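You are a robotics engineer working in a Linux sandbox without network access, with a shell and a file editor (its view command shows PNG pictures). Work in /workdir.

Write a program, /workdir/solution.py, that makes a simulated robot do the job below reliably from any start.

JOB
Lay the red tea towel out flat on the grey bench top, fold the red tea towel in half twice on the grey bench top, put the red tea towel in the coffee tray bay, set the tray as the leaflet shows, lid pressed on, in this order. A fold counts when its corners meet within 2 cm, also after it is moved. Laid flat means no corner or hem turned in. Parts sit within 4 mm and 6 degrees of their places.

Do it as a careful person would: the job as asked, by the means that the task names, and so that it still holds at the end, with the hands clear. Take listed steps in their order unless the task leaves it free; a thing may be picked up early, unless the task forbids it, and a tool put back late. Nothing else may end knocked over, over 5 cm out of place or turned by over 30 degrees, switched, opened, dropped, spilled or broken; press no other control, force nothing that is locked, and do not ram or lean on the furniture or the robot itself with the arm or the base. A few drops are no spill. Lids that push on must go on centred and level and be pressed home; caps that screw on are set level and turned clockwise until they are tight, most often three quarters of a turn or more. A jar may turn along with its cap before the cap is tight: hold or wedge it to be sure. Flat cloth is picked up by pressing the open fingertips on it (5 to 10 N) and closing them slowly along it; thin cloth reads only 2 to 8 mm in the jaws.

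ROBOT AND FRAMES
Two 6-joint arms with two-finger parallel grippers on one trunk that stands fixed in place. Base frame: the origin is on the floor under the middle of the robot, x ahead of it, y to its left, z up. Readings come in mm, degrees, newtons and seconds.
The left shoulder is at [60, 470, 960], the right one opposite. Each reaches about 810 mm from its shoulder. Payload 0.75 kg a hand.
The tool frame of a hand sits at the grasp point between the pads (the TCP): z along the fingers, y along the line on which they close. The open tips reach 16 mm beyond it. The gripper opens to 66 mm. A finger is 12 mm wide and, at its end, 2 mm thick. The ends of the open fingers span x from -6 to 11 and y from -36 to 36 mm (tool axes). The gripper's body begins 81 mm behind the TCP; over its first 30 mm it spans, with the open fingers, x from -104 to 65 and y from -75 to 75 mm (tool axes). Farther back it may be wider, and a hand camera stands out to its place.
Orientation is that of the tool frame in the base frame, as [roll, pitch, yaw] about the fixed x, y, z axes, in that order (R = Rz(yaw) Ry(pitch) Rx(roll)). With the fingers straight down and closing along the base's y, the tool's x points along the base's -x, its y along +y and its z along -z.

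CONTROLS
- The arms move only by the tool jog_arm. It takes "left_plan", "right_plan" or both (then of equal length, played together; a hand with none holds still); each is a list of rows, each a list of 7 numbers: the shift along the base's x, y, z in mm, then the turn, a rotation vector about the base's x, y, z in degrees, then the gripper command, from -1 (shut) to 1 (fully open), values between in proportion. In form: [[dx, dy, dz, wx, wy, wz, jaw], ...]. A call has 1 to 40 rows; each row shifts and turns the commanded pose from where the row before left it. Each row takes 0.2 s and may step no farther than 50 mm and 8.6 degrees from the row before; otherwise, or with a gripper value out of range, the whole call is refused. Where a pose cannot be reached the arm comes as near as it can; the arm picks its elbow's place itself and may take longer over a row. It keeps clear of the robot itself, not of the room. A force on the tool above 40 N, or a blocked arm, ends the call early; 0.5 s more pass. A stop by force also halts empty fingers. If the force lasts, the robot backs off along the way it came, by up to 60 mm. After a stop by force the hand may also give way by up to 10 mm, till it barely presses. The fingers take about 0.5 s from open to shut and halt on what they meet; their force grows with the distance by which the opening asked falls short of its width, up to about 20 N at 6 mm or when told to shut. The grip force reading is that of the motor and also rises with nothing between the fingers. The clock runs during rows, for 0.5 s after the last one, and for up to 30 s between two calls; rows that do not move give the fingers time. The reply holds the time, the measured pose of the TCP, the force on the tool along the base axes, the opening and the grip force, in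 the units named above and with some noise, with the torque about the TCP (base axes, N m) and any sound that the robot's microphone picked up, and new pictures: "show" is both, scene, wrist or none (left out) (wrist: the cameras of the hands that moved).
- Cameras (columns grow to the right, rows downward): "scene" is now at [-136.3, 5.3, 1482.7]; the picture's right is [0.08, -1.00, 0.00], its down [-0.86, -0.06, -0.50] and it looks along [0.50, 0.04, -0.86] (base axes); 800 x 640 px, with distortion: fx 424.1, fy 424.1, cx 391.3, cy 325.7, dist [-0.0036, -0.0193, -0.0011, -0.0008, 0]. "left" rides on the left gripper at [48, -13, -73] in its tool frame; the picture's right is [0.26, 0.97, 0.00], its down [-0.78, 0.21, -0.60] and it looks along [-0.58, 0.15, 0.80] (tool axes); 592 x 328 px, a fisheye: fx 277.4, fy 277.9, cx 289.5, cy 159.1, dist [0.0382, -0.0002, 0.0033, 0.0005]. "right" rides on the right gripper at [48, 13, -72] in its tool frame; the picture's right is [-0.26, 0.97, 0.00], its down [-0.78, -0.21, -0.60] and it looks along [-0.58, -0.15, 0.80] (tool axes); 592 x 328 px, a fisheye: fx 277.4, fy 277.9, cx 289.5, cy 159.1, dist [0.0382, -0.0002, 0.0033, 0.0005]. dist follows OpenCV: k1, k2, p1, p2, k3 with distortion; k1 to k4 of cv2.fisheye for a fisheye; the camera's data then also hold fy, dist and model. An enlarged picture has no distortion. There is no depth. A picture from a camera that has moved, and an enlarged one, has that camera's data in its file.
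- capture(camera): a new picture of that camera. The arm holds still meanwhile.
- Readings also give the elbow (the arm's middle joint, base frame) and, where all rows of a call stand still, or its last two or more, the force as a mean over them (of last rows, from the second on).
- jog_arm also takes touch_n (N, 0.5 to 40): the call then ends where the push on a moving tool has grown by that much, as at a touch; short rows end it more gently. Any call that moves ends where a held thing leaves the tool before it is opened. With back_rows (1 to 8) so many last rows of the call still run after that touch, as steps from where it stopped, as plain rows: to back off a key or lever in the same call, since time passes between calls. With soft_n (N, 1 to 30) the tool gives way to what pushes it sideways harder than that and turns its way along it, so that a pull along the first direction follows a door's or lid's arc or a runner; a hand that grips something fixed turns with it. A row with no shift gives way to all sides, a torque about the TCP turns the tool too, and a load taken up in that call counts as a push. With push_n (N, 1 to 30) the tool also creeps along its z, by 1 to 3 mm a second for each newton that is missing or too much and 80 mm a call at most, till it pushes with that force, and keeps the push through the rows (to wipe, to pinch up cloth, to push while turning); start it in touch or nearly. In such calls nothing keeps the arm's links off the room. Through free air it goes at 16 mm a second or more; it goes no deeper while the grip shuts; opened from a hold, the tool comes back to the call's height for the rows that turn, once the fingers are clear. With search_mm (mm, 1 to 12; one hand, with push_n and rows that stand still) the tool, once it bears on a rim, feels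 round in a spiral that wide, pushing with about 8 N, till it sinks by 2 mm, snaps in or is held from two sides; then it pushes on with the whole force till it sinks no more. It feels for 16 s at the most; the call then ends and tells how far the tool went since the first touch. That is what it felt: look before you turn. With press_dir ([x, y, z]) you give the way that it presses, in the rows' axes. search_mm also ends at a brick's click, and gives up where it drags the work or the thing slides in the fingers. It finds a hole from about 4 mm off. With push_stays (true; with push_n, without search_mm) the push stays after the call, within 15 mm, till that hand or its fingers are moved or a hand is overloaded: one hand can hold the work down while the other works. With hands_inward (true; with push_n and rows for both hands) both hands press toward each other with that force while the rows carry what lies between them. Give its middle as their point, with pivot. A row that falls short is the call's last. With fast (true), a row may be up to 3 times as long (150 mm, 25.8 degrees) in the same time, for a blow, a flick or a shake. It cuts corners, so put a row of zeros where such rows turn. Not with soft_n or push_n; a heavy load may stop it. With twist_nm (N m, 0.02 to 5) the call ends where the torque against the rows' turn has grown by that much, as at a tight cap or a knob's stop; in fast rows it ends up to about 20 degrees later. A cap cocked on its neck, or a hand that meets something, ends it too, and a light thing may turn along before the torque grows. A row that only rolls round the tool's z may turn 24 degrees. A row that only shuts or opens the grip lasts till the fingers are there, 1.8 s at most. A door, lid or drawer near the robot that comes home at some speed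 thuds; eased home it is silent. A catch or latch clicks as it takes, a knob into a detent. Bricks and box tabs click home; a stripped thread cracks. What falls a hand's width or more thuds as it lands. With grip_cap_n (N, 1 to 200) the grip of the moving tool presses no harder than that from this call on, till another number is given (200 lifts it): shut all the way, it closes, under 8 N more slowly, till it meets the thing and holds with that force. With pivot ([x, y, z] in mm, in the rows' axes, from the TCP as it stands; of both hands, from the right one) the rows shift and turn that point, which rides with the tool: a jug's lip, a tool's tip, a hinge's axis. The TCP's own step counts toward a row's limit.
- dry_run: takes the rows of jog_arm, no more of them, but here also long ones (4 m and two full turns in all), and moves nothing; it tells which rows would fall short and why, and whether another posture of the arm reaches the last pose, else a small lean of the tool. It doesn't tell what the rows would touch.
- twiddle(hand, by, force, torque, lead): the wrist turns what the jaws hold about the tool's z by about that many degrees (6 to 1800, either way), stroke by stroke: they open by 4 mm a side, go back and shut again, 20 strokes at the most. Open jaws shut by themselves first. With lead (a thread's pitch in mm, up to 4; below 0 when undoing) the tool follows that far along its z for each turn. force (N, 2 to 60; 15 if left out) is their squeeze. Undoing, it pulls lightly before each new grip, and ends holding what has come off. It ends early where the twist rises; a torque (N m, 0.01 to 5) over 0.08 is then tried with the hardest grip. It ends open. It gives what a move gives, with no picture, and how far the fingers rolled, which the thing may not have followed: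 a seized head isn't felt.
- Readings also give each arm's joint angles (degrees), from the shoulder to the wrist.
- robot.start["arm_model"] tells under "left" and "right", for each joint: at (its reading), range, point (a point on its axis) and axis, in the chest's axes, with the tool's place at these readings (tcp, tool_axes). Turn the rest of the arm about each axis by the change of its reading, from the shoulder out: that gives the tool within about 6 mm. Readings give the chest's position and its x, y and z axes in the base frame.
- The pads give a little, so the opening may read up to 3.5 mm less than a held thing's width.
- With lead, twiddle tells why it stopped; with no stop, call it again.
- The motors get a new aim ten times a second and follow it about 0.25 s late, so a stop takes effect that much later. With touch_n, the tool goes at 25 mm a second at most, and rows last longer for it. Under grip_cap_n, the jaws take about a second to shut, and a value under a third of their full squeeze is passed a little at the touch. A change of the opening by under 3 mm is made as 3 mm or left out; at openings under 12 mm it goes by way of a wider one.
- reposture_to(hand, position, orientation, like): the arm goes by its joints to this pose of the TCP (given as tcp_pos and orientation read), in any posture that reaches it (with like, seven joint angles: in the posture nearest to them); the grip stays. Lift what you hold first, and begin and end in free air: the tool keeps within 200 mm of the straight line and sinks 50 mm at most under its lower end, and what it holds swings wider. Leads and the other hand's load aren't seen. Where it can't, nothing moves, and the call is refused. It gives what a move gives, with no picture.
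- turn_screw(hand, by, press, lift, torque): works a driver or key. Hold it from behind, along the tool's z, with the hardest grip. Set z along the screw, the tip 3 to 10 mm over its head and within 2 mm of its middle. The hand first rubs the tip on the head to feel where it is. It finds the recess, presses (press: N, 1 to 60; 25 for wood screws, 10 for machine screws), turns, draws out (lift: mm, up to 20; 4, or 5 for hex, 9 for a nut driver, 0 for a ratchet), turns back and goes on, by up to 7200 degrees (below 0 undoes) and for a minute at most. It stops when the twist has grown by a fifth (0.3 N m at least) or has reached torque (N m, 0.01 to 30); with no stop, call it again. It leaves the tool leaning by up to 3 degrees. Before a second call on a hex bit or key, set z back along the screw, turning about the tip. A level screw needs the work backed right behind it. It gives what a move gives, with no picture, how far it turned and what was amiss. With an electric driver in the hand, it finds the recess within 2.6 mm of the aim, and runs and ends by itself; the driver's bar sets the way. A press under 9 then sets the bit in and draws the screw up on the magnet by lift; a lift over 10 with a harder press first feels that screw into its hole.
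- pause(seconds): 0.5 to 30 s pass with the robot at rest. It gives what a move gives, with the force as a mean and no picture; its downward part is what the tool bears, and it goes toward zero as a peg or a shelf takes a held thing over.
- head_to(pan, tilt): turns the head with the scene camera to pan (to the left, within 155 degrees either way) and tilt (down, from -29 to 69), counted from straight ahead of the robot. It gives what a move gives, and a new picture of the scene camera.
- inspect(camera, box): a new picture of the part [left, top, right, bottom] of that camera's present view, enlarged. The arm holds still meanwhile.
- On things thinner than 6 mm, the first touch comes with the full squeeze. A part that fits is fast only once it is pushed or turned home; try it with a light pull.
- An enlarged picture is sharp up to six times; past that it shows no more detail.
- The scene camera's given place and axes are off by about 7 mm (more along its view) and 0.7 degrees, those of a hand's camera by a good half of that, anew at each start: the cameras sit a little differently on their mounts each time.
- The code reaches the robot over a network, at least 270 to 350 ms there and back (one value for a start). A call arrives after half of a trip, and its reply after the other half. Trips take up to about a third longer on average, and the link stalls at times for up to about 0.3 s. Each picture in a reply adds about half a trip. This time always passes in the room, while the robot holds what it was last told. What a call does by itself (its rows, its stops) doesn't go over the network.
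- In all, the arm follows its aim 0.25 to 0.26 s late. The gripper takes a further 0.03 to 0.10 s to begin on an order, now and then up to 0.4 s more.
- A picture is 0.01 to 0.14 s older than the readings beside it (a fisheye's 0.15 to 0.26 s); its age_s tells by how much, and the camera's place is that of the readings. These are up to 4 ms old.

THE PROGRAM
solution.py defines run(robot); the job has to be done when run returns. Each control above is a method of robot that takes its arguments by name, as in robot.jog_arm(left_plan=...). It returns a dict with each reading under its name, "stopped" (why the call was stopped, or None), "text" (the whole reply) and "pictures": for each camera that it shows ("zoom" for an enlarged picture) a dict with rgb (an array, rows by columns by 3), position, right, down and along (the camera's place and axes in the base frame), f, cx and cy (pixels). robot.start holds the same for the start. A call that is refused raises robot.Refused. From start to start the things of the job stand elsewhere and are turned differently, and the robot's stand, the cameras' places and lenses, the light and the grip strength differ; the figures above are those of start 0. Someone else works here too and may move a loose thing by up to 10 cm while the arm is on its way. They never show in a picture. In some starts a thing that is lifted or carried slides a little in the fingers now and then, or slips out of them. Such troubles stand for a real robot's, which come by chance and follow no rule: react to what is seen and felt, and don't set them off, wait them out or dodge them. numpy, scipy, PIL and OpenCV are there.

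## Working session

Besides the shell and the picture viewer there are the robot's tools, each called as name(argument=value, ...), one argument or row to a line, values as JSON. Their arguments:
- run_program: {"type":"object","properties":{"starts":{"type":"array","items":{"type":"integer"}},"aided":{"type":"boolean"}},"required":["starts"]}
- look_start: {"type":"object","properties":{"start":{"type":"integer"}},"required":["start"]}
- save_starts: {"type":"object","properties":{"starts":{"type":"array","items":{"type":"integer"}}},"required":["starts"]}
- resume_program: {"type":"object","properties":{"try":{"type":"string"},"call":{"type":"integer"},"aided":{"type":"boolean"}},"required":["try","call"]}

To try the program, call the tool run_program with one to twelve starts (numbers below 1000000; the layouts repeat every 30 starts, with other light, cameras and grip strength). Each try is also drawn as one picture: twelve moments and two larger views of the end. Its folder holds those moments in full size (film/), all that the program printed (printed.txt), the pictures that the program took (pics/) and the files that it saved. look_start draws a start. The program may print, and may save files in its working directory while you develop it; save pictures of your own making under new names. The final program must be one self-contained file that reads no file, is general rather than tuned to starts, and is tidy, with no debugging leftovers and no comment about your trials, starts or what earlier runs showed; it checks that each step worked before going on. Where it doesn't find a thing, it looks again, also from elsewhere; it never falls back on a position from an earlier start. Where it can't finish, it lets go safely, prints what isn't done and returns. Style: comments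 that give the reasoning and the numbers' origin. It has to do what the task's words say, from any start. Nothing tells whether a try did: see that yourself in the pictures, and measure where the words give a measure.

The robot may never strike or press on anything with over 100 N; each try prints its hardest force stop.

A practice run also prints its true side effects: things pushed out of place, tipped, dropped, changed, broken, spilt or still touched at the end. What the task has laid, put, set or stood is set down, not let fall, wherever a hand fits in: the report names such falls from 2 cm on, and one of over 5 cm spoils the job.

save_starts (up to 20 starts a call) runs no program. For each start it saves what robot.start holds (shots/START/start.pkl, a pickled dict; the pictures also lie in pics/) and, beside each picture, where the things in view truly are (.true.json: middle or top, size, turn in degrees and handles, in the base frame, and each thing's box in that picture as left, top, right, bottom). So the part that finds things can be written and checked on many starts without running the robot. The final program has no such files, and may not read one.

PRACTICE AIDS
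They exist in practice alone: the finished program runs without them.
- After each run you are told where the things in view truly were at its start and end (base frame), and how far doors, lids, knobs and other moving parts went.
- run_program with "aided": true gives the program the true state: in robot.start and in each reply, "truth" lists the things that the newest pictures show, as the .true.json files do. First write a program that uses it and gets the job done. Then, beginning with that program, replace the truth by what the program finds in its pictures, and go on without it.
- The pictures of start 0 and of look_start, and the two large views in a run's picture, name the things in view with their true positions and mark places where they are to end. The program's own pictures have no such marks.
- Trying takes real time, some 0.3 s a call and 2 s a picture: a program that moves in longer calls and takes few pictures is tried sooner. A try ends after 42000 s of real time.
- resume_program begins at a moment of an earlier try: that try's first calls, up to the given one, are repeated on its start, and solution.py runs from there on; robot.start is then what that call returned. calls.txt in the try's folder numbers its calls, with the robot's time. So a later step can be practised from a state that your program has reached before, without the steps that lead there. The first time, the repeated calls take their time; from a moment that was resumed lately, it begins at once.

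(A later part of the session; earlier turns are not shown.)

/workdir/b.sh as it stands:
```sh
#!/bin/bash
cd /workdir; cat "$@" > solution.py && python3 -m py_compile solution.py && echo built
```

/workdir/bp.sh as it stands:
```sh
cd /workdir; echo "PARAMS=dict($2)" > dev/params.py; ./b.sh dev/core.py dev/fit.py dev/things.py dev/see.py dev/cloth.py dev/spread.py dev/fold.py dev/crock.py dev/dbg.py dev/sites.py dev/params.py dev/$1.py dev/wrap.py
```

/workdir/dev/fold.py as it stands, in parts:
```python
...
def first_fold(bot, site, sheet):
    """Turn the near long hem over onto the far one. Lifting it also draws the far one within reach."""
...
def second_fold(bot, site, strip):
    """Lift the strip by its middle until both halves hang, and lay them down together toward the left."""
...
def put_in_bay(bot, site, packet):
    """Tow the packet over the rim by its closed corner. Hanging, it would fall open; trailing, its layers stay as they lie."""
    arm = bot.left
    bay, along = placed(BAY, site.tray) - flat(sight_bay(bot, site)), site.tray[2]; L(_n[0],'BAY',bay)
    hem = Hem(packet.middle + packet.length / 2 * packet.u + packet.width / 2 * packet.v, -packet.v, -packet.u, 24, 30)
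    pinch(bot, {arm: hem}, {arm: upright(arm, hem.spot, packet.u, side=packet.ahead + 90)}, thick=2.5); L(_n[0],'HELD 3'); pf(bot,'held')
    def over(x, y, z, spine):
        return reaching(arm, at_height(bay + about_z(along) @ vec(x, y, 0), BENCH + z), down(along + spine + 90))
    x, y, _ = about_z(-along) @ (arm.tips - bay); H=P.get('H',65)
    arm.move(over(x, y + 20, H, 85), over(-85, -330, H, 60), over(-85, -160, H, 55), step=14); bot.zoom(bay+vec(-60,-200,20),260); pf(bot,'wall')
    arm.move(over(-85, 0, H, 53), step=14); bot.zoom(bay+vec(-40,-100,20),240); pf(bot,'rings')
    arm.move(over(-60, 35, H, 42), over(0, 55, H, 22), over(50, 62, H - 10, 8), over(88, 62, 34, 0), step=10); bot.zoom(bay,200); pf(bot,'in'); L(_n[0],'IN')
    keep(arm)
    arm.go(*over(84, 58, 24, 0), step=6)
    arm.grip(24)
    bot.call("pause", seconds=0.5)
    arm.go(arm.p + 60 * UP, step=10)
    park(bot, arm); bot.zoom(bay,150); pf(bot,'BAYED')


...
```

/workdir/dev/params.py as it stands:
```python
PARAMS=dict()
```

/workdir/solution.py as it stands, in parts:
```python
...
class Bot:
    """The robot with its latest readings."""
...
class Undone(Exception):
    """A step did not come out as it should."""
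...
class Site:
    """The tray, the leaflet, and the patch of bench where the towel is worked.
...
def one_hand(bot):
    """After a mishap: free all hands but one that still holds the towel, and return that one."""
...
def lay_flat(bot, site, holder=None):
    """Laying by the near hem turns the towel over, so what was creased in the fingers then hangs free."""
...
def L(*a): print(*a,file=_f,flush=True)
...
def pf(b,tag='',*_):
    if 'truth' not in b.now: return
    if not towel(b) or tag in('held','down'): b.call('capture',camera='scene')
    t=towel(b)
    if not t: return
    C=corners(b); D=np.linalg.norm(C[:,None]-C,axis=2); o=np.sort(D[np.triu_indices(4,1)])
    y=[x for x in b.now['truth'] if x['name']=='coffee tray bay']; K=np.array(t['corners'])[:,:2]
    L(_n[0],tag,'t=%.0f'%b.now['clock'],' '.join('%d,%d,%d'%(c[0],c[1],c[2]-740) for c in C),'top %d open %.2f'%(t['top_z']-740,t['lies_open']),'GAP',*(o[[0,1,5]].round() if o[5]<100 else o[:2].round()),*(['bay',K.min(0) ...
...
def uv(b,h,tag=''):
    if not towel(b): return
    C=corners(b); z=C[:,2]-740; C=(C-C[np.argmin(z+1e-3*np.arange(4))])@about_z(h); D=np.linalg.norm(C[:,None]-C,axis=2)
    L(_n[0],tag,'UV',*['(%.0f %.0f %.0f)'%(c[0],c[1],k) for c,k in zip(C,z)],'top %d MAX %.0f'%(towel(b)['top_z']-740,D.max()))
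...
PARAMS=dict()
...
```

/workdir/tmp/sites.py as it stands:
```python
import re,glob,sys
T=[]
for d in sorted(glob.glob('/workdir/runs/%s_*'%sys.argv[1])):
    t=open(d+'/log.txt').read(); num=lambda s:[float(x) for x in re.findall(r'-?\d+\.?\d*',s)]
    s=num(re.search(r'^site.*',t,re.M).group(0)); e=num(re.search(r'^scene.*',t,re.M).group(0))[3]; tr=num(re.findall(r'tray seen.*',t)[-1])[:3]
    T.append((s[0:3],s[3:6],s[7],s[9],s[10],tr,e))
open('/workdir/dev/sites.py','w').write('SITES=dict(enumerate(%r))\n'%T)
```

```bash
cd /workdir; cat dev/core.py
```

```text
import copy

import cv2
import numpy as np
from scipy import ndimage
from scipy.optimize import least_squares, linear_sum_assignment
from scipy.spatial import cKDTree
from scipy.spatial.transform import Rotation

# ---------------------------------------------------------------------------
# Geometry (mm, degrees, base frame)
# ---------------------------------------------------------------------------

UP = np.array([0.0, 0.0, 1.0])


def vec(*a):
    return np.array(a, float)


def unit(v):
    v = np.asarray(v, float)
    return v / (np.linalg.norm(v) + 1e-12)


def flat(v):
    return vec(v[0], v[1], 0)


def at_height(p, z):
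    return vec(p[0], p[1], z)


def dist(a, b):
    """Distance as seen from above."""
    return float(np.hypot(a[0] - b[0], a[1] - b[1]))


def heading(v):
    return float(np.degrees(np.arctan2(v[1], v[0])))


def toward(deg):
    return vec(np.cos(np.radians(deg)), np.sin(np.radians(deg)), 0)


def wrap(deg):
    return (deg + 180) % 360 - 180


def turn(axis, deg):
    return Rotation.from_rotvec(unit(axis) * deg, degrees=True).as_matrix()


def about_y(deg):
    return turn([0, 1, 0], deg)


def about_z(deg):
    return turn(UP, deg)


def rotation_vector(R):
    return Rotation.from_matrix(R).as_rotvec(degrees=True)


def between(R0, R1, t):
    return Rotation.from_rotvec(rotation_vector(R1 @ R0.T) * t, degrees=True).as_matrix() @ R0


def down(camera_side):
    """Fingers straight down, the hand camera (tool x) toward the given heading."""
    return about_z(camera_side + 180) @ about_y(180)


def leaning(R, way, deg):
    """R with the fingertips swung toward the horizontal direction `way`."""
    return turn(np.cross(flat(way), UP), deg) @ R


# ---------------------------------------------------------------------------
# Cameras
# ---------------------------------------------------------------------------

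class View:
    """One picture with the geometry of the camera that took it."""

    def __init__(self, pic):
        self.rgb = np.ascontiguousarray(pic["rgb"])
        self.position = np.array(pic["position"], float)
        self.axes = np.column_stack([pic["right"], pic["down"], pic["along"]]).astype(float)
        self.f = vec(pic["f"], pic.get("fy", pic["f"]))
        self.centre = vec(pic["cx"], pic["cy"])
        self.k = np.array(pic.get("dist", np.zeros(5)), float)
        self.fisheye = pic.get("model") == "fisheye"

    def corrected(self, error):
        """The same picture from a camera shifted (mm) and turned (degrees) about its own axes."""
        view = copy.copy(self)
        view.position = self.position + self.axes @ error[:3]
        view.axes = self.axes @ Rotation.from_rotvec(error[3:], degrees=True).as_matrix()
        return view

    def _bend(self, xy):
        x, y = xy[..., 0], xy[..., 1]
        k1, k2, p1, p2, k3 = self.k
        r2 = x * x + y * y
        s = 1 + r2 * (k1 + r2 * (k2 + r2 * k3))
        return np.stack([x * s + 2 * p1 * x * y + p2 * (r2 + 2 * x * x),
                         y * s + p1 * (r2 + 2 * y * y) + 2 * p2 * x * y], -1)

    def _spread(self, t):
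        return 1 + sum(k * t ** (2 * i + 2) for i, k in enumerate(self.k))

    def pixel(self, points):
        d = (np.asarray(points, float) - self.position) @ self.axes
        if self.fisheye:
            r = np.hypot(d[..., 0], d[..., 1]) + 1e-9
            t = np.arctan2(r, d[..., 2])
            xy = d[..., :2] * (t * self._spread(t) / r)[..., None]
        else:
            xy = self._bend(d[..., :2] / np.maximum(d[..., 2:], 1e-3))
        return self.centre + self.f * xy

    def ray(self, uv):
        seen = (np.asarray(uv, float) - self.centre) / self.f
        if self.fisheye:
            r = np.linalg.norm(seen, axis=-1, keepdims=True) + 1e-9
            t = r
            for _ in range(6):
                t = r / self._spread(t)
            d = np.concatenate([seen / r * np.sin(t), np.cos(t)], -1)
        else:
            xy = seen
            for _ in range(6):
                xy = xy + seen - self._bend(xy)
            d = np.concatenate([xy, np.ones_like(xy[..., :1])], -1)
            d /= np.linalg.norm(d, axis=-1, keepdims=True)
        return d @ self.axes.T

    def on_level(self, uv, z):
        d = self.ray(uv)
        return self.position + d * ((z - self.position[2]) / np.minimum(d[..., 2], -1e-3))[..., None]


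# ---------------------------------------------------------------------------
# Arms
# ---------------------------------------------------------------------------

# Link lengths and the upper arm's crank, as robot.start["arm_model"] gives them.
UPPER_ARM, FOREARM, HAND, CRANK = 305.9, 300.0, 200.0, 11.31
TIP = 16.0          # the fingertips reach this far beyond the TCP
TIPS = vec(4, 0, TIP)
# Outline of a finger's end as its camera sees it (tool axes, y from the jaw's face), measured in a hand picture.
FINGER = np.array([[13.2, 8.5, -4], [9, 1, TIP], [9, 0.3, TIP], [-1, 0.3, TIP], [-5.4, 0.3, -9]])
FULL_WIDTH = 66.0
# Half the play that friction leaves between aim and reading in waist, shoulder and elbow.
PLAY = vec(0.25, 0.58, 0.48)
# The joints' stiffness in N mm per degree, which matches how the force grows when the hand presses.
STIFFNESS = vec(750, 4600, 4000, 175, 650, 175)


class Arm:
    """One arm. Every move is planned from the measured pose, with the joints' play taken up."""

    def __init__(self, bot, name):
        self.bot, self.name = bot, name
        self.side = 1 if name == "left" else -1
        self.shoulder = vec(60, 470 * self.side, 960)
        self.slack = np.zeros(3)    # the side of its play on which each joint rests, -1 to 1
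        self.strain = np.zeros(6)   # how far each joint's command lies beyond it while the hand bears on something
        self.jaw = 1.0 if self.width > 30 else -1.0
        self.camera_error = np.zeros(6)

    p = property(lambda self: np.array(self.bot.now[self.name + "_tcp_pos"], float))
    R = property(lambda self: Rotation.from_euler("xyz", self.bot.now[self.name + "_orientation"], degrees=True).as_matrix())
    tips = property(lambda self: self.p + self.R @ TIPS)
    width = property(lambda self: self.bot.now[self.name + "_gripper_width"])
    force = property(lambda self: np.array(self.bot.now[self.name + "_ft_force"], float))

    def bearing(self, p):
        return heading(flat(p) - self.shoulder)

    def radial(self, p, pitch, roll=0):
        """The tool in the arm's own plane: pitch 0 is level, 90 down; roll 0 has the camera below."""
        return about_z(self.bearing(p)) @ about_y(90 + pitch) @ about_z(roll)

    def joints(self, p, R):
        """Waist, shoulder, elbow, forearm roll, wrist pitch and wrist roll for a pose."""
        w = p - HAND * R[:, 2] - self.shoulder
        d = min(np.linalg.norm(w), UPPER_ARM + FOREARM - 0.01)
        lift = np.degrees(np.arccos((UPPER_ARM ** 2 + d * d - FOREARM ** 2) / (2 * UPPER_ARM * d)))
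        bend = np.degrees(np.arccos((d * d - UPPER_ARM ** 2 - FOREARM ** 2) / (2 * UPPER_ARM * FOREARM)))
        waist = heading(w)
        shoulder = np.degrees(np.arctan2(np.hypot(w[0], w[1]), w[2])) - lift - CRANK
        M = (about_z(waist) @ about_y(shoulder + bend + CRANK)).T @ R
        pitch, roll = np.degrees(np.arccos(np.clip(M[2, 2], -1, 1))), heading(M[:, 2])
        N = (about_z(roll) @ about_y(pitch)).T @ M
        return vec(waist, shoulder, bend + CRANK, roll, pitch, heading(N[:, 0]))

    def pose(self, q):
        waist = about_z(q[0])
        fore = waist @ about_y(q[1] + q[2])
        R = fore @ about_z(q[3]) @ about_y(q[4]) @ about_z(q[5])
        upper = waist @ about_y(q[1] + CRANK)
        return self.shoulder + UPPER_ARM * upper[:, 2] + FOREARM * fore[:, 2] + HAND * R[:, 2], R

    def reaches(self, p, R):
        """True with a few degrees in hand at the shoulder (70), elbow and wrist (126, 175) limits."""
        q = self.joints(p, R)
        return q[1] < 66 and q[2] > 28 and abs(q[3]) < 168 and 8 < q[4] < 121 and abs(q[5]) < 168

    def _aim(self, p, R):
        """The command that brings the arm to rest at a pose, given its sag and its play."""
        q = self.joints(p, R) + self.strain
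        q[:3] += vec(0, -0.0022 * dist(p, self.shoulder), -0.5) + PLAY * self.slack
        return self.pose(q)

    def aims(self, way):
        """Commands for the present pose and for each (p, R) of a way."""
        p0, R0 = self.p, self.R
        out = [self._aim(p0, R0)]
        self.strain = np.zeros(6)
        for p, R in way:
            p, R = np.asarray(p, float), R0 if R is None else R
            t = 1 - min(1.0, 15 / (np.linalg.norm(p - p0) + 1e-6))
            change = (self.joints(p, R) - self.joints(p0 + (p - p0) * t, between(R0, R, t)))[:3]
            self.slack = np.where(np.abs(change) > 0.09, np.sign(change), self.slack)
            out.append(self._aim(p, R))
            p0, R0 = p, R
        return out

    def arc(self, p, R, n=8, start=None):
        """Waypoints along which all joints turn evenly, so that the wrist never flips."""
        q0, q1 = self.joints(*(start or (self.p, self.R))), self.joints(p, R)
        return [self.pose(q0 + (q1 - q0) * t) for t in np.linspace(0, 1, n + 1)[1:]]

    def move(self, *way, **how):
        return self.bot.move({self: way}, **how)

    def go(self, p, R=None, **how):
        return self.move((p, R), **how)

    def bear(self, p, R, **how):
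        """Aim at a pose below a surface: the soft arm then presses with 0.5 to 1.3 N for each mm."""
        reply = self.go(p, R, **how)
        if not reply["stopped"]:
            self.strain = self.joints(p, R) - self.joints(self.p, self.R)
        return reply

    def load(self, force):
        """Press with the fingertips by so much more. Each joint takes up just its share, so they do not skid."""
        q = self.joints(self.p, self.R)
        levers = np.array([(p + R @ TIPS - self.tips) / np.radians(0.1) for p, R in map(self.pose, q + 0.1 * np.eye(6))])
        p0, R0 = self.pose(q + self.strain)
        self.strain = self.strain + levers @ force / STIFFNESS
        p1, R1 = self.pose(q + self.strain)
        if self.rows([[*(p1 - p0) / 3, *rotation_vector(R1 @ R0.T) / 3, self.jaw]] * 3 + still(self, 3))["stopped"]:
            self.strain = np.zeros(6)
        return self.strain.any()

    def settle(self, p, R, within=1.5, tries=4, **how):
        """Go to a pose and correct until the reading agrees with it."""
        for _ in range(tries):
            self.go(p, R, **how)
            if np.linalg.norm(self.p - p) < within:
                break

    def rows(self, rows, **options):
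        return self.bot.rows({self: rows}, **options)

    def grip(self, width, **options):
        return self.rows([[0, 0, 0, 0, 0, 0, jaw_for(width)]], **options)

    def swing(self, p, R, **how):
        return self.move(*self.arc(p, R), **how)

    def look(self):
        return View(self.bot.call("capture", camera=self.name)["pictures"][self.name]).corrected(self.camera_error)

    def calibrate(self):
        """Find the open fingertips in the hand's picture and put its camera right by them.

        The fingers are dark, so this needs something lighter behind them; it tells whether that was so."""
        view = View(self.bot.call("capture", camera=self.name)["pictures"][self.name])
        light = np.log(cv2.GaussianBlur(view.rgb.max(2).astype(np.float32), (0, 0), 0.7) + 10)
        points, seen, search = [], [], 26
        for side in (-1, 1):
            outline = self.p + ((FINGER + [0, self.width / 2, 0]) * [1, side, 1]) @ self.R.T
            uv = view.pixel(outline)
            left, top = origin = np.floor(uv.min(0)).astype(int) - 5
            columns, rows = np.ceil(uv.max(0)).astype(int) + 6 - origin
            edge = np.zeros((rows, columns), np.float32)
            for a, b in zip(uv[:-1], uv[1:]):
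                outward = 1.5 * side * unit([a[1] - b[1], b[0] - a[0]])
                for point in np.linspace(a, b, 2 * int(np.linalg.norm(b - a)) + 2):
                    for sign in (1, -1):
                        edge[tuple(np.round(point + sign * outward - origin).astype(int)[::-1])] += sign
            window = light[top - search:top + rows + search, left - search:left + columns + search]
            _, contrast, _, at = cv2.minMaxLoc(cv2.matchTemplate(window, edge / edge.clip(0).sum(), cv2.TM_CCORR))
            if contrast < 0.4:
                return False
            points.append(outline[2])
            seen.append(uv[2] + at - search)
        likely = vec(2.5, 2.5, 4, 0.35, 0.35, 0.35)     # the size of the mount's errors, as specified
        self.camera_error = least_squares(
            lambda e: np.concatenate([(view.corrected(e).pixel(points) - seen).ravel(), e / likely]), np.zeros(6)).x
        return True


def still(arm, n):
    return [[0, 0, 0, 0, 0, 0, arm.jaw]] * n


def jaw_for(width):
    return float(np.clip(2 * width / FULL_WIDTH - 1, -1, 1))


class Bot:
    """The robot with its latest readings."""

    def __init__(self, robot):
        self.robot = robot
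        self.now = dict(robot.start)
        self.scene = View(robot.start["pictures"]["scene"]) if "scene" in robot.start.get("pictures", {}) else None
        self.scene_error = np.zeros(6)
        self.left, self.right = Arm(self, "left"), Arm(self, "right")

    def call(self, control, **arguments):
        reply = getattr(self.robot, control)(**arguments)
        self.now.update(reply)
        if "scene" in reply.get("pictures", {}):
            self.scene = View(reply["pictures"]["scene"]).corrected(self.scene_error)
        return reply

    def rows(self, plans, **options):
        for arm, rows in plans.items():
            arm.jaw = rows[-1][6]
        return self.call("jog_arm", **{arm.name + "_plan": np.array(rows, float).tolist() for arm, rows in plans.items()},
                         **options)

    def move(self, ways, step=35, twist=7.5, width=None, **options):
        """Move one arm or both in step through their waypoints; `step` is mm per 0.2 s row."""
        aims = {arm: arm.aims(way) for arm, way in ways.items()}
        plans = {arm: [] for arm in ways}
        for i in range(len(next(iter(ways.values())))):
            legs = {arm: np.concatenate([a[i + 1][0] - a[i][0], rotation_vector(a[i + 1][1] @ a[i][1].T)])
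                    for arm, a in aims.items()}
            n = int(np.ceil(max(max(np.linalg.norm(leg[:3]) / step, np.linalg.norm(leg[3:]) / twist, 1)
                                for leg in legs.values())))
            for arm, leg in legs.items():
                if width is not None:
                    arm.jaw = jaw_for(width)
                plans[arm] += [(leg / n).tolist() + [arm.jaw]] * n
        for first in range(0, len(next(iter(plans.values()))), 40):
            reply = self.rows({arm: rows[first:first + 40] for arm, rows in plans.items()}, **options)
            if reply["stopped"]:
                break
        return reply

    def zoom(self, point, size):
        """An enlarged picture, `size` scene pixels wide, around a point."""
        rows, columns = self.scene.rgb.shape[:2]
        half = np.minimum(vec(size, 0.8 * size), vec(columns, rows)) / 2
        middle = np.clip(self.scene.pixel(point), half, vec(columns, rows) - half)
        box = [int(a) for a in (*(middle - half), *(middle + half))]
        return View(self.call("inspect", camera="scene", box=box)["pictures"]["zoom"]).corrected(self.scene_error)
```

```bash
cd /workdir; cat > dev/m1.py <<'E'
def run(robot):
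    P.update(PARAMS)
    bot=Bot(robot); site=Site(bot); holder=None
    for k in range(4):
        if bot.now['clock']>800: break
        try:
            sheet=lay_flat(bot,site,holder); L('FLAT',_n[0],bot.now['clock'])
            strip=first_fold(bot,site,sheet); pf(bot,'FOLD1')
            if strip.length>410 or strip.width>165: raise Undone('strip')
            packet=second_fold(bot,site,strip); uv(bot,packet.ahead,'FOLD2')
            if packet.length>225 or packet.width>185: raise Undone('packet')
            put_in_bay(bot,site,packet); uv(bot,0,'BAY'); return
        except Undone as e:
            L(_n[0],'UNDONE',e); holder=one_hand(bot)
E
python3 - <<'E'
import re
s=open('dev/fold.py').read()
s=s.replace("-packet.v, -packet.u, 24, 30)","-packet.v, -packet.u, P.get('a3',11), P.get('d3',34))")
open('dev/fold.py','w').write(s)
E
./bp.sh m1 ""; python3 -c "import ast;ast.parse(open('solution.py').read())"
```

```text
built
```

run_program(
  starts=[32,34,35,37,39,40,42,44,45,46,47,48],
  aided=true,
)

```text
start 32: the program ran to its end; ended at 1073 s after 541 calls; force stops 0; side effects: none; picture: runs/151_start32/film.png
truly, at the start (base frame, mm): red tea towel middle [332.0, 327.0, 761.0], its own corners [[353.0, 397.0, 743.0], [428.0, 305.0, 763.0], [341.0, 194.0, 741.0], [248.0, 415.0, 741.0]], 26% lying open; grey bench top top [575.0, 10.0, 740.0], turned -90.0 degrees; coffee tray bay top [395.0, -17.0, 745.0], turned -90.0 degrees; espresso cup middle [280.0, -345.0, 777.0], turned -94.0 degrees; espresso cup middle [364.0, -351.0, 777.0], turned -94.0 degrees; espresso cup middle [275.0, -429.0, 777.0], turned -94.0 degrees; espresso cup middle [345.0, -438.0, 777.0], turned 4.0 degrees; sugar pot middle [448.0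, -356.0, 779.0], turned -94.0 degrees; milk flask middle [535.0, -395.0, 786.0], turned 73.0 degrees; sugar pot lid middle [455.0, -427.0, 762.0], turned 178.0 degrees; coffee tray middle [395.0, -100.0, 755.0], turned -90.0 degrees; crockery board middle [397.0, -395.0, 744.0], turned -94.0 degrees; leaflet middle [705.0, -180.0, 873.0], turned -90.0 degrees
truly, at the end (base frame, mm): red tea towel middle [404.0, 532.0, 751.0], its own corners [[304.0, 483.0, 750.0], [306.0, 459.0, 748.0], [308.0, 456.0, 747.0], [317.0, 469.0, 750.0]], 26% lying open; grey bench top top [575.0, 10.0, 740.0], turned -90.0 degrees; coffee tray bay top [396.0, 535.0, 745.0], turned -91.0 degrees; espresso cup middle [280.0, -345.0, 777.0], turned -94.0 degrees; espresso cup middle [364.0, -351.0, 777.0], turned -94.0 degrees; espresso cup middle [275.0, -429.0, 777.0], turned -94.0 degrees; espresso cup middle [345.0, -438.0, 777.0], turned 4.0 degrees; sugar pot middle [448.0, -356.0, 779.0], turned -94.0 degrees; milk flask middle [535.0, -395.0, 786.0], turned 73.0 degrees; sugar pot lid middle [455.0, -427.0, 762.0], turned 178.0 degrees; coffee tray middle [394.0, 452.0, 755.0], turned -91.0 degrees; crockery board middle [397.0, -395.0, 744.0], turned -94.0 degrees

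start 34: the program ran to its end; ended at 1235 s after 689 calls; force stops 0; side effects: ct towel is still touched; picture: runs/151_start34/film.png
truly, at the start (base frame, mm): red tea towel middle [457.0, 397.0, 759.0], its own corners [[452.0, 465.0, 741.0], [556.0, 372.0, 765.0], [495.0, 297.0, 768.0], [366.0, 450.0, 743.0]], 29% lying open; grey bench top top [625.0, 110.0, 740.0], turned -90.0 degrees; coffee tray bay top [445.0, 83.0, 745.0], turned -90.0 degrees; espresso cup middle [327.0, -249.0, 777.0], turned -89.0 degrees; espresso cup middle [411.0, -247.0, 777.0], turned -89.0 degrees; espresso cup middle [383.0, -381.0, 774.0], turned 131.0 degrees; espresso cup middle [594.0, -331.0, 777.0], turned 117.0 degrees; sugar pot middle [495.0, -246.0, 779.0], turned -89.0 degrees; milk flask middle [600.0, -241.0, 786.0], turned -24.0 degrees; sugar pot lid middle [496.0, -330.0, 762.0], turned -89.0 degrees; crockery board middle [447.0, -289.0, 744.0], turned -89.0 degrees; coffee tray middle [445.0, 0.0, 755.0], turned -90.0 degrees
truly, at the end (base frame, mm): red tea towel middle [400.0, 16.0, 747.0], its own corners [[470.0, 187.0, 741.0], [450.0, -162.0, 741.0], [384.0, -140.0, 746.0], [391.0, 174.0, 745.0]], 43% lying open; grey bench top top [625.0, 110.0, 740.0], turned -90.0 degrees; coffee tray bay top [438.0, 607.0, 745.0], turned -94.0 degrees; espresso cup middle [327.0, -249.0, 777.0], turned -89.0 degrees; espresso cup middle [411.0, -247.0, 777.0], turned -89.0 degrees; espresso cup middle [383.0, -381.0, 774.0], turned 131.0 degrees; espresso cup middle [594.0, -331.0, 777.0], turned 117.0 degrees; sugar pot middle [495.0, -246.0, 779.0], turned -89.0 degrees; milk flask middle [600.0, -241.0, 786.0], turned -24.0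 degrees; sugar pot lid middle [496.0, -330.0, 762.0], turned -89.0 degrees; crockery board middle [447.0, -289.0, 744.0], turned -89.0 degrees; leaflet middle [764.0, -97.0, 873.0], turned -89.0 degrees

start 35: the program ran to its end; ended at 1084 s after 578 calls; force stops 1, the hardest at 40 N; side effects: ct towel is still touched; picture: runs/151_start35/film.png
truly, at the start (base frame, mm): red tea towel middle [324.0, 334.0, 760.0], its own corners [[370.0, 402.0, 741.0], [414.0, 282.0, 761.0], [206.0, 214.0, 741.0], [286.0, 436.0, 742.0]], 29% lying open; grey bench top top [575.0, 10.0, 740.0], turned -90.0 degrees; coffee tray bay top [395.0, -17.0, 745.0], turned -90.0 degrees; espresso cup middle [265.0, -348.0, 777.0], turned -90.0 degrees; espresso cup middle [349.0, -348.0, 777.0], turned -90.0 degrees; espresso cup middle [265.0, -432.0, 777.0], turned -90.0 degrees; espresso cup middle [350.0, -441.0, 777.0], turned 134.0 degrees; sugar pot middle [433.0, -348.0, 779.0], turned -90.0 degrees; milk flask middle [532.0, -397.0, 786.0], turned -167.0 degrees; sugar pot lid middle [470.0, -477.0, 759.0], turned 105.0 degrees; coffee tray middle [395.0, -100.0, 755.0], turned -90.0 degrees; crockery board middle [385.0, -390.0, 744.0], turned -90.0 degrees; leaflet middle [711.0, -218.0, 873.0], turned -91.0 degrees
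truly, at the end (base frame, mm): red tea towel middle [411.0, 24.0, 743.0], its own corners [[295.0, 221.0, 788.0], [261.0, -162.0, 741.0], [551.0, -176.0, 747.0], [538.0, 201.0, 756.0]], 96% lying open; grey bench top top [575.0, 10.0, 740.0], turned -90.0 degrees; coffee tray bay top [392.0, 519.0, 745.0], turned -92.0 degrees; espresso cup middle [265.0, -348.0, 777.0], turned -90.0 degrees; espresso cup middle [349.0, -348.0, 777.0], turned -90.0 degrees; espresso cup middle [265.0, -432.0, 777.0], turned -90.0 degrees; espresso cup middle [350.0, -441.0, 777.0], turned 134.0 degrees; sugar pot middle [433.0, -348.0, 779.0], turned -90.0 degrees; milk flask middle [532.0, -397.0, 786.0], turned -167.0 degrees; sugar pot lid middle [470.0, -477.0, 759.0], turned 105.0 degrees; coffee tray middle [390.0, 435.0, 755.0], turned -92.0 degrees; crockery board middle [385.0, -390.0, 744.0], turned -90.0 degrees

start 37: the program ran to its end; ended at 584 s after 288 calls; force stops 0; side effects: none; picture: runs/151_start37/film.png
truly, at the start (base frame, mm): red tea towel middle [429.0, 237.0, 763.0], its own corners [[457.0, 295.0, 756.0], [516.0, 193.0, 782.0], [414.0, 199.0, 805.0], [359.0, 314.0, 742.0]], 23% lying open; grey bench top top [575.0, -40.0, 740.0], turned -90.0 degrees; coffee tray bay top [395.0, -67.0, 745.0], turned -90.0 degrees; espresso cup middle [289.0, -430.0, 777.0], turned 126.0 degrees; espresso cup middle [364.0, -399.0, 777.0], turned -88.0 degrees; espresso cup middle [298.0, -531.0, 774.0], turned -76.0 degrees; espresso cup middle [387.0, -483.0, 777.0], turned -109.0 degrees; sugar pot middle [448.0, -396.0, 779.0], turned -88.0 degrees; milk flask middle [529.0, -394.0, 786.0], turned -88.0 degrees; sugar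 pot lid middle [487.0, -486.0, 762.0], turned 32.0 degrees; coffee tray middle [395.0, -150.0, 755.0], turned -90.0 degrees; crockery board middle [401.0, -440.0, 744.0], turned -88.0 degrees; leaflet middle [708.0, -238.0, 873.0], turned -91.0 degrees
truly, at the end (base frame, mm): red tea towel middle [419.0, 479.0, 750.0], its own corners [[320.0, 407.0, 748.0], [315.0, 425.0, 748.0], [326.0, 422.0, 752.0], [333.0, 397.0, 747.0]], 28% lying open; grey bench top top [575.0, -40.0, 740.0], turned -90.0 degrees; coffee tray bay top [408.0, 471.0, 745.0], turned -84.0 degrees; espresso cup middle [289.0, -430.0, 777.0], turned 126.0 degrees; espresso cup middle [364.0, -399.0, 777.0], turned -88.0 degrees; espresso cup middle [298.0, -531.0, 774.0], turned -76.0 degrees; espresso cup middle [387.0, -483.0, 777.0], turned -109.0 degrees; sugar pot middle [448.0, -396.0, 779.0], turned -88.0 degrees; milk flask middle [529.0, -394.0, 786.0], turned -88.0 degrees; sugar pot lid middle [487.0, -486.0, 762.0], turned 32.0 degrees; crockery board middle [401.0, -440.0, 744.0], turned -88.0 degrees; coffee tray middle [416.0, 388.0, 755.0], turned -84.0 degrees

start 39: the program ran to its end; ended at 1044 s after 532 calls; force stops 0; side effects: ct towel is still touched; picture: runs/151_start39/film.png
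truly, at the start (base frame, mm): red tea towel middle [477.0, 296.0, 763.0], its own corners [[499.0, 344.0, 741.0], [571.0, 237.0, 761.0], [451.0, 289.0, 802.0], [436.0, 391.0, 741.0]], 27% lying open; grey bench top top [625.0, 10.0, 740.0], turned -90.0 degrees; coffee tray bay top [445.0, -17.0, 745.0], turned -90.0 degrees; espresso cup middle [315.0, -348.0, 777.0], turned -90.0 degrees; espresso cup middle [399.0, -348.0, 777.0], turned -90.0 degrees; espresso cup middle [323.0, -441.0, 777.0], turned -73.0 degrees; espresso cup middle [447.0, -428.0, 777.0], turned 95.0 degrees; sugar pot middle [483.0, -348.0, 779.0], turned -90.0 degrees; milk flask middle [546.0, -363.0, 786.0], turned 88.0 degrees; sugar pot lid middle [545.0, -440.0, 762.0], turned -10.0 degrees; coffee tray middle [445.0, -100.0, 755.0], turned -90.0 degrees
truly, at the end (base frame, mm): red tea towel middle [399.0, 0.0, 746.0], its own corners [[468.0, -172.0, 741.0], [469.0, 164.0, 741.0], [386.0, 157.0, 749.0], [398.0, -156.0, 755.0]], 42% lying open; grey bench top top [625.0, 10.0, 740.0], turned -90.0 degrees; coffee tray bay top [450.0, 536.0, 745.0], turned -92.0 degrees; espresso cup middle [315.0, -348.0, 777.0], turned -90.0 degrees; espresso cup middle [399.0, -348.0, 777.0], turned -90.0 degrees; espresso cup middle [323.0, -441.0, 777.0], turned -73.0 degrees; espresso cup middle [447.0, -428.0, 777.0], turned 95.0 degrees; sugar pot middle [483.0, -348.0, 779.0], turned -90.0 degrees; milk flask middle [546.0, -363.0, 786.0], turned 88.0 degrees; sugar pot lid middle [545.0, -440.0, 762.0], turned -10.0 degrees; crockery board middle [435.0, -390.0, 744.0], turned -90.0 degrees; coffee tray middle [448.0, 453.0, 755.0], turned -92.0 degrees; leaflet middle [763.0,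 -198.0, 873.0], turned -91.0 degrees

start 40: the program ran to its end; ended at 1198 s after 642 calls; force stops 0; side effects: ct towel is still touched; picture: runs/151_start40/film.png
truly, at the start (base frame, mm): red tea towel middle [483.0, 353.0, 762.0], its own corners [[497.0, 419.0, 754.0], [570.0, 294.0, 763.0], [440.0, 199.0, 741.0], [410.0, 477.0, 743.0]], 33% lying open; grey bench top top [625.0, 60.0, 740.0], turned -90.0 degrees; coffee tray bay top [445.0, 33.0, 745.0], turned -90.0 degrees; espresso cup middle [321.0, -307.0, 777.0], turned -89.0 degrees; espresso cup middle [405.0, -305.0, 777.0], turned -89.0 degrees; espresso cup middle [323.0, -391.0, 777.0], turned -89.0 degrees; espresso cup middle [407.0, -389.0, 777.0], turned -89.0 degrees; sugar pot middle [489.0, -303.0, 779.0], turned -89.0 degrees; milk flask middle [595.0, -293.0, 786.0], turned -53.0 degrees; sugar pot lid middle [614.0, -390.0, 761.0], turned 87.0 degrees; coffee tray middle [445.0, -50.0, 755.0], turned -90.0 degrees; crockery board middle [442.0, -346.0, 744.0], turned -89.0 degrees
truly, at the end (base frame, mm): red tea towel middle [395.0, 34.0, 1079.0], its own corners [[455.0, 83.0, 969.0], [402.0, 29.0, 1334.0], [388.0, 76.0, 1053.0], [369.0, 10.0, 855.0]], 15% lying open; grey bench top top [625.0, 60.0, 740.0], turned -90.0 degrees; coffee tray bay top [448.0, 578.0, 745.0], turned -89.0 degrees; espresso cup middle [321.0, -307.0, 777.0], turned -89.0 degrees; espresso cup middle [405.0, -305.0, 777.0], turned -89.0 degrees; espresso cup middle [323.0, -391.0, 777.0], turned -89.0 degrees; espresso cup middle [407.0, -389.0, 777.0], turned -89.0 degrees; sugar pot middle [489.0, -303.0, 779.0], turned -89.0 degrees; milk flask middle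 [595.0, -293.0, 786.0], turned -53.0 degrees; sugar pot lid middle [614.0, -390.0, 761.0], turned 87.0 degrees

start 42: the program ran to its end; ended at 876 s after 454 calls; force stops 0; side effects: ct towel is still touched; picture: runs/151_start42/film.png
truly, at the start (base frame, mm): red tea towel middle [480.0, 386.0, 760.0], its own corners [[462.0, 492.0, 741.0], [593.0, 403.0, 756.0], [449.0, 352.0, 790.0], [386.0, 464.0, 742.0]], 29% lying open; grey bench top top [625.0, 110.0, 740.0], turned -90.0 degrees; coffee tray bay top [445.0, 83.0, 745.0], turned -90.0 degrees; espresso cup middle [321.0, -252.0, 777.0], turned -89.0 degrees; espresso cup middle [393.0, -281.0, 777.0], turned -176.0 degrees; espresso cup middle [322.0, -336.0, 777.0], turned -89.0 degrees; espresso cup middle [425.0, -363.0, 777.0], turned -113.0 degrees; sugar pot middle [489.0, -250.0, 779.0], turned -89.0 degrees; milk flask middle [571.0, -249.0, 786.0], turned -89.0 degrees; sugar pot lid middle [524.0, -348.0, 762.0], turned 120.0 degrees; coffee tray middle [445.0, 0.0, 755.0], turned -90.0 degrees; crockery board middle [441.0, -293.0, 744.0], turned -89.0 degrees; leaflet middle [755.0, -80.0, 873.0], turned -90.0 degrees
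truly, at the end (base frame, mm): red tea towel middle [527.0, 188.0, 749.0], its own corners [[505.0, 359.0, 741.0], [429.0, 57.0, 744.0], [581.0, 33.0, 741.0], [407.0, 182.0, 751.0]], 37% lying open; grey bench top top [625.0, 110.0, 740.0], turned -90.0 degrees; coffee tray bay top [453.0, 633.0, 745.0], turned -87.0 degrees; espresso cup middle [321.0, -252.0, 777.0], turned -89.0 degrees; espresso cup middle [393.0, -281.0, 777.0], turned -176.0 degrees; espresso cup middle [322.0, -336.0, 777.0], turned -89.0 degrees; espresso cup middle [425.0, -363.0, 777.0], turned -113.0 degrees; sugar pot middle [489.0, -250.0, 779.0], turned -89.0 degrees; milk flask middle [571.0, -249.0, 786.0], turned -89.0 degrees; sugar pot lid middle [524.0, -348.0, 762.0], turned 120.0 degrees; coffee tray middle [457.0, 550.0, 755.0], turned -87.0 degrees; leaflet middle [755.0, -80.0, 873.0], turned -90.0 degrees

start 44: the program ran to its end; ended at 1534 s after 829 calls; force stops 0; side effects: ct towel is still touched; picture: runs/151_start44/film.png
truly, at the start (base frame, mm): red tea towel middle [361.0, 406.0, 761.0], its own corners [[343.0, 476.0, 741.0], [465.0, 393.0, 754.0], [383.0, 259.0, 741.0], [231.0, 459.0, 741.0]], 32% lying open; grey bench top top [575.0, 110.0, 740.0], turned -90.0 degrees; coffee tray bay top [395.0, 83.0, 745.0], turned -90.0 degrees; espresso cup middle [284.0, -244.0, 777.0], turned -93.0 degrees; espresso cup middle [368.0, -248.0, 777.0], turned -93.0 degrees; espresso cup middle [280.0, -328.0, 777.0], turned -93.0 degrees; espresso cup middle [527.0, -349.0, 777.0], turned 119.0 degrees; sugar pot middle [452.0, -252.0, 779.0], turned -93.0 degrees; milk flask middle [526.0, -269.0, 786.0], turned 11.0 degrees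; sugar pot lid middle [398.0, -335.0, 762.0], turned 111.0 degrees; coffee tray middle [395.0, 0.0, 755.0], turned -90.0 degrees; crockery board middle [402.0, -292.0, 744.0], turned -93.0 degrees; leaflet middle [705.0, -80.0, 873.0], turned -90.0 degrees
truly, at the end (base frame, mm): red tea towel middle [415.0, 27.0, 743.0], its own corners [[282.0, -180.0, 742.0], [285.0, 186.0, 789.0], [547.0, 236.0, 741.0], [562.0, -148.0, 752.0]], 97% lying open; grey bench top top [575.0, 110.0, 740.0], turned -90.0 degrees; coffee tray bay top [397.0, 631.0, 745.0], turned -90.0 degrees; espresso cup middle [284.0, -244.0, 777.0], turned -93.0 degrees; espresso cup middle [368.0, -248.0, 777.0], turned -93.0 degrees; espresso cup middle [280.0, -328.0, 777.0], turned -93.0 degrees; espresso cup middle [527.0, -349.0, 777.0], turned 119.0 degrees; sugar pot middle [452.0, -252.0, 779.0], turned -93.0 degrees; milk flask middle [526.0, -269.0, 786.0], turned 11.0 degrees; sugar pot lid middle [398.0, -335.0, 762.0], turned 111.0 degrees; coffee tray middle [397.0, 548.0, 755.0], turned -90.0 degrees

start 45: the program ran to its end; ended at 1159 s after 607 calls; force stops 0; side effects: ct towel is still touched; picture: runs/151_start45/film.png
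truly, at the start (base frame, mm): red tea towel middle [351.0, 300.0, 763.0], its own corners [[370.0, 366.0, 744.0], [452.0, 273.0, 756.0], [357.0, 255.0, 799.0], [272.0, 388.0, 741.0]], 28% lying open; grey bench top top [625.0, 10.0, 740.0], turned -90.0 degrees; coffee tray bay top [445.0, -17.0, 745.0], turned -90.0 degrees; espresso cup middle [321.0, -344.0, 777.0], turned -92.0 degrees; espresso cup middle [414.0, -377.0, 777.0], turned -96.0 degrees; espresso cup middle [595.0, -468.0, 777.0], turned 25.0 degrees; espresso cup middle [367.0, -477.0, 774.0], turned 23.0 degrees; sugar pot middle [516.0, -355.0, 779.0], turned 158.0 degrees; milk flask middle [603.0, -350.0, 786.0], turned 72.0 degrees; sugar pot lid middle [457.0, -475.0, 760.0], turned -9.0 degrees; coffee tray middle [445.0, -100.0, 755.0], turned -90.0 degrees
truly, at the end (base frame, mm): red tea towel middle [420.0, -1.0, 745.0], its own corners [[485.0, -172.0, 741.0], [477.0, 162.0, 741.0], [475.0, 169.0, 741.0], [478.0, -149.0, 753.0]], 43% lying open; grey bench top top [625.0, 10.0, 740.0], turned -90.0 degrees; coffee tray bay top [447.0, 526.0, 745.0], turned -93.0 degrees; espresso cup middle [321.0, -344.0, 777.0], turned -92.0 degrees; espresso cup middle [414.0, -377.0, 777.0], turned -96.0 degrees; espresso cup middle [595.0, -468.0, 777.0], turned 25.0 degrees; espresso cup middle [367.0, -477.0, 774.0], turned 23.0 degrees; sugar pot middle [516.0, -355.0, 779.0], turned 158.0 degrees; milk flask middle [603.0, -350.0, 786.0], turned 72.0 degrees; sugar pot lid middle [457.0, -475.0, 760.0], turned -9.0 degrees; leaflet middle [762.0, -189.0, 873.0], turned -89.0 degrees; crockery board middle [440.0, -391.0, 744.0], turned -92.0 degrees; coffee tray middle [443.0, 443.0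, 755.0], turned -93.0 degrees

start 46: the program ran to its end; ended at 964 s after 495 calls; force stops 0; side effects: ct towel is still touched; picture: runs/151_start46/film.png
truly, at the start (base frame, mm): red tea towel middle [444.0, 357.0, 760.0], its own corners [[440.0, 426.0, 741.0], [535.0, 336.0, 753.0], [437.0, 191.0, 741.0], [344.0, 435.0, 741.0]], 30% lying open; grey bench top top [675.0, 110.0, 740.0], turned -90.0 degrees; coffee tray bay top [495.0, 83.0, 745.0], turned -90.0 degrees; espresso cup middle [363.0, -254.0, 777.0], turned -89.0 degrees; espresso cup middle [447.0, -253.0, 777.0], turned -89.0 degrees; espresso cup middle [364.0, -338.0, 777.0], turned -89.0 degrees; espresso cup middle [490.0, -333.0, 777.0], turned 130.0 degrees; sugar pot middle [531.0, -251.0, 779.0], turned -89.0 degrees; milk flask middle [662.0, -178.0, 778.0], turned 175.0 degrees; sugar pot lid middle [593.0, -338.0, 762.0], turned 79.0 degrees; coffee tray middle [495.0, 0.0, 755.0], turned -90.0 degrees
truly, at the end (base frame, mm): red tea towel middle [453.0, 26.0, 743.0], its own corners [[326.0, -179.0, 741.0], [330.0, 192.0, 774.0], [587.0, 231.0, 743.0], [594.0, -150.0, 750.0]], 97% lying open; grey bench top top [675.0, 110.0, 740.0], turned -90.0 degrees; coffee tray bay top [492.0, 614.0, 745.0], turned -93.0 degrees; espresso cup middle [363.0, -254.0, 777.0], turned -89.0 degrees; espresso cup middle [447.0, -253.0, 777.0], turned -89.0 degrees; espresso cup middle [364.0, -338.0, 777.0], turned -89.0 degrees; espresso cup middle [490.0, -333.0, 777.0], turned 130.0 degrees; sugar pot middle [530.0, -251.0, 779.0], turned -89.0 degrees; milk flask middle [672.0, -164.0, 778.0], turned 169.0 degrees; sugar pot lid middle [612.0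, -320.0, 762.0], turned 148.0 degrees; coffee tray middle [488.0, 531.0, 755.0], turned -93.0 degrees
truly, parts that move: brown carton back bottom flap turns from 90 (shut) to 0 (open) degrees: 0 at the start, 0 to 0 on the way, 0 at the end; brown carton front bottom flap turns from 90 (shut) to 0 (open) degrees: 0 at the start, 0 to 0 on the way, 0 at the end; brown carton left bottom flap turns from 90 (shut) to 0 (open) degrees: 0 at the start, 0 to 0 on the way, 0 at the end; brown carton right bottom flap turns from 90 (shut) to 0 (open) degrees: -0 at the start, -0 to -0 on the way, -0 at the end

start 47: the program ran to its end; ended at 478 s after 239 calls; force stops 0; side effects: none; picture: runs/151_start47/film.png
truly, at the start (base frame, mm): red tea towel middle [438.0, 380.0, 763.0], its own corners [[461.0, 438.0, 743.0], [525.0, 335.0, 761.0], [442.0, 342.0, 772.0], [387.0, 479.0, 741.0]], 23% lying open; grey bench top top [625.0, 60.0, 740.0], turned -90.0 degrees; coffee tray bay top [445.0, 33.0, 745.0], turned -90.0 degrees; espresso cup middle [315.0, -298.0, 777.0], turned -90.0 degrees; espresso cup middle [399.0, -298.0, 777.0], turned -90.0 degrees; espresso cup middle [311.0, -426.0, 775.0], turned -83.0 degrees; espresso cup middle [399.0, -382.0, 777.0], turned -90.0 degrees; sugar pot middle [483.0, -298.0, 779.0], turned -90.0 degrees; milk flask middle [619.0, -324.0, 782.0], turned -11.0 degrees; sugar pot lid middle [589.0, -404.0, 762.0], turned -79.0 degrees; coffee tray middle [445.0, -50.0, 755.0], turned -90.0 degrees
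truly, at the end (base frame, mm): red tea towel middle [469.0, 580.0, 750.0], its own corners [[374.0, 513.0, 747.0], [396.0, 519.0, 764.0], [371.0, 516.0, 762.0], [370.0, 515.0, 748.0]], 27% lying open; grey bench top top [625.0, 60.0, 740.0], turned -90.0 degrees; coffee tray bay top [451.0, 574.0, 745.0], turned -89.0 degrees; espresso cup middle [315.0, -298.0, 777.0], turned -90.0 degrees; espresso cup middle [399.0, -298.0, 777.0], turned -90.0 degrees; espresso cup middle [311.0, -426.0, 775.0], turned -83.0 degrees; espresso cup middle [399.0, -382.0, 777.0], turned -90.0 degrees; sugar pot middle [483.0, -298.0, 779.0], turned -90.0 degrees; milk flask middle [619.0, -324.0, 782.0], turned -11.0 degrees; sugar pot lid middle [589.0, -404.0, 762.0], turned -79.0 degrees; coffee tray middle [453.0, 491.0, 755.0], turned -89.0 degrees

start 48: the program ran to its end; ended at 210 s after 121 calls; force stops 0; side effects: ct towel is still touched; picture: runs/151_start48/film.png
truly, at the start (base frame, mm): red tea towel middle [395.0, 253.0, 760.0], its own corners [[438.0, 349.0, 759.0], [505.0, 202.0, 766.0], [366.0, 200.0, 802.0], [330.0, 336.0, 741.0]], 30% lying open; grey bench top top [625.0, 10.0, 740.0], turned -90.0 degrees; coffee tray bay top [445.0, -17.0, 745.0], turned -90.0 degrees; espresso cup middle [305.0, -371.0, 777.0], turned -178.0 degrees; espresso cup middle [399.0, -343.0, 777.0], turned -91.0 degrees; espresso cup middle [590.0, -422.0, 777.0], turned 148.0 degrees; espresso cup middle [397.0, -427.0, 777.0], turned -91.0 degrees; sugar pot middle [496.0, -336.0, 779.0], turned -180.0 degrees; milk flask middle [565.0, -347.0, 786.0], turned -91.0 degrees; sugar pot lid middle [481.0, -429.0, 762.0], turned -91.0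 degrees; coffee tray middle [445.0, -100.0, 755.0], turned -90.0 degrees
truly, at the end (base frame, mm): red tea towel middle [367.0, -6.0, 1245.0], its own corners [[293.0, 3.0, 1101.0], [345.0, 28.0, 1491.0], [313.0, 46.0, 1253.0], [403.0, -10.0, 1018.0]], 14% lying open; grey bench top top [625.0, 10.0, 740.0], turned -90.0 degrees; coffee tray bay top [442.0, 523.0, 745.0], turned -94.0 degrees; espresso cup middle [305.0, -371.0, 777.0], turned -178.0 degrees; espresso cup middle [399.0, -343.0, 777.0], turned -91.0 degrees; espresso cup middle [590.0, -422.0, 777.0], turned 148.0 degrees; espresso cup middle [397.0, -427.0, 777.0], turned -91.0 degrees; sugar pot middle [496.0, -336.0, 779.0], turned -180.0 degrees; milk flask middle [565.0, -347.0, 786.0], turned -91.0 degrees; sugar pot lid middle [481.0, -429.0, 762.0], turned -91.0 degrees; crockery board middle [434.0, -386.0, 744.0], turned -91.0 degrees
```

```bash
cd /workdir; cat tl.sh; for d in runs/151_start*; do echo "== $d"; grep -hE "FLAT|FOLD|UNDONE|BAY UV|Error|HELD" $d/log.txt | cut -c1-170; done
```

```text
#!/bin/bash
# tl.sh run [grep]: towel logs
for d in /workdir/runs/$1_*; do echo "#### ${d##*/}"; grep -v "torque grew\|^scene\|\^\^\|File \"solution.py\", line [0-9]*, in run\|try: _run" $d/log.txt | grep -E "${2:-.}" | sed -E 's/ +/ /g' | cut -c1-${W:-170}; done
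== runs/151_start32
FLAT 179 362.2
202 HELD 1
232 FOLD1 t=440 506,182,1 486,-207,1 481,-208,3 507,177,2 top 12 open 0.51 GAP 5.0 5.0
283 UNDONE the ridge did not rise in both layers
FLAT 421 828.8
443 HELD 1
473 FOLD1 t=906 507,-188,1 507,196,1 503,194,3 502,-193,1 top 10 open 0.52 GAP 5.0 7.0
500 HELD 2
513 FOLD2 UV (-4 13 2) (0 0 1) (13 -1 1) (16 -7 3) top 21 MAX 28
528 HELD 3
541 BAY UV (-4 27 10) (-2 3 8) (0 0 7) (9 13 10) top 37 MAX 27
== runs/151_start34
FLAT 182 334.2
207 HELD 1
229 FOLD1 t=404 498,210,1 501,-178,1 432,-164,18 425,207,27 top 27 open 0.52 GAP 72.0 78.0
262 UNDONE the ridge did not rise in both layers
384 UNDONE the near hem does not lie free
FLAT 606 1096.1
633 HELD 1
655 FOLD1 t=1166 488,209,1 499,-172,1 429,-169,6 408,206,5 top 16 open 0.51 GAP 70.0 80.0
686 UNDONE the ridge did not rise in both layers
== runs/151_start35
FLAT 193 374.9
215 HELD 1
245 FOLD1 t=449 514,200,17 474,-186,3 482,-188,1 507,193,11 top 17 open 0.51 GAP 8.0 12.0
278 HELD 2
291 FOLD2 UV (0 0 1) (60 -72 1) (-20 67 4) (27 59 7) top 50 MAX 161
291 UNDONE packet
575 UNDONE the towel does not lie flat
== runs/151_start37
FLAT 154 317.5
193 HELD 1
221 FOLD1 t=423 497,175,1 499,-218,1 494,-212,8 491,163,3 top 13 open 0.52 GAP 10.0 14.0
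247 HELD 2
260 FOLD2 UV (0 0 1) (-6 12 1) (4 7 5) (23 -0 1) top 19 MAX 31
275 HELD 3
288 BAY UV (-13 10 8) (-18 28 8) (-7 25 12) (0 0 7) top 32 MAX 33
== runs/151_start39
FLAT 186 378.6
222 HELD 1
244 FOLD1 t=474 467,213,1 480,-183,9 430,-184,13 402,203,16 top 21 open 0.46 GAP 50.0 67.0
277 UNDONE the ridge did not rise in both layers
FLAT 440 876.8
477 HELD 1
499 FOLD1 t=974 499,-191,1 500,201,1 418,200,8 430,-180,16 top 16 open 0.52 GAP 71.0 82.0
529 UNDONE the ridge did not rise in both layers
== runs/151_start40
166 UNDONE the near hem does not lie free
FLAT 322 648.7
345 HELD 1
367 FOLD1 t=720 479,184,36 444,-188,4 502,-192,18 498,188,13 top 40 open 0.52 GAP 30.0 60.0
400 UNDONE the ridge did not rise in both layers
639 UNDONE two opposite corners could not be caught
== runs/151_start42
103 UNDONE the towel left the fingers
FLAT 247 493.2
272 HELD 1
306 FOLD1 t=582 494,-173,12 492,212,4 500,208,1 492,-176,12 top 12 open 0.52 GAP 4.0 9.0
335 HELD 2
348 FOLD2 UV (53 -28 9) (0 0 1) (-26 19 1) (37 -17 11) top 22 MAX 93
348 UNDONE packet
451 UNDONE the cloth could not be pinched
== runs/151_start44
116 UNDONE the near hem does not lie free
FLAT 318 632.5
342 HELD 1
372 FOLD1 t=710 493,229,9 511,-154,13 519,-160,3 497,227,1 top 13 open 0.51 GAP 9.0 14.0
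405 UNDONE the ridge did not rise in both layers
826 UNDONE the towel does not lie flat
== runs/151_start45
87 UNDONE no tip of the triangle lies free
FLAT 298 578.2
321 HELD 1
347 FOLD1 t=652 503,-192,6 479,201,2 481,199,1 510,-186,6 top 12 open 0.51 GAP 3.0 9.0
380 UNDONE the ridge did not rise in both layers
FLAT 521 1006.9
544 HELD 1
574 FOLD1 t=1085 518,-201,1 499,190,1 498,197,1 508,-181,14 top 14 open 0.52 GAP 7.0 26.0
604 UNDONE the ridge did not rise in both layers
== runs/151_start46
211 UNDONE the near hem does not lie free
492 UNDONE the towel does not lie flat
== runs/151_start47
FLAT 118 238.6
141 HELD 1
167 FOLD1 t=314 497,175,7 479,-196,17 495,-214,15 515,172,1 top 17 open 0.51 GAP 19.0 24.0
196 HELD 2
209 FOLD2 UV (0 0 1) (23 -4 18) (-8 -6 16) (-9 -4 1) top 25 MAX 36
226 HELD 3
239 BAY UV (0 0 7) (22 6 24) (-3 3 22) (-4 2 8) top 28 MAX 31
== runs/151_start48
flat(bot,site,holder); L('FLAT',_n[0],bot.now['clock'])
UnboundLocalError: cannot access local variable 'miss' where it is not associated with a value
```

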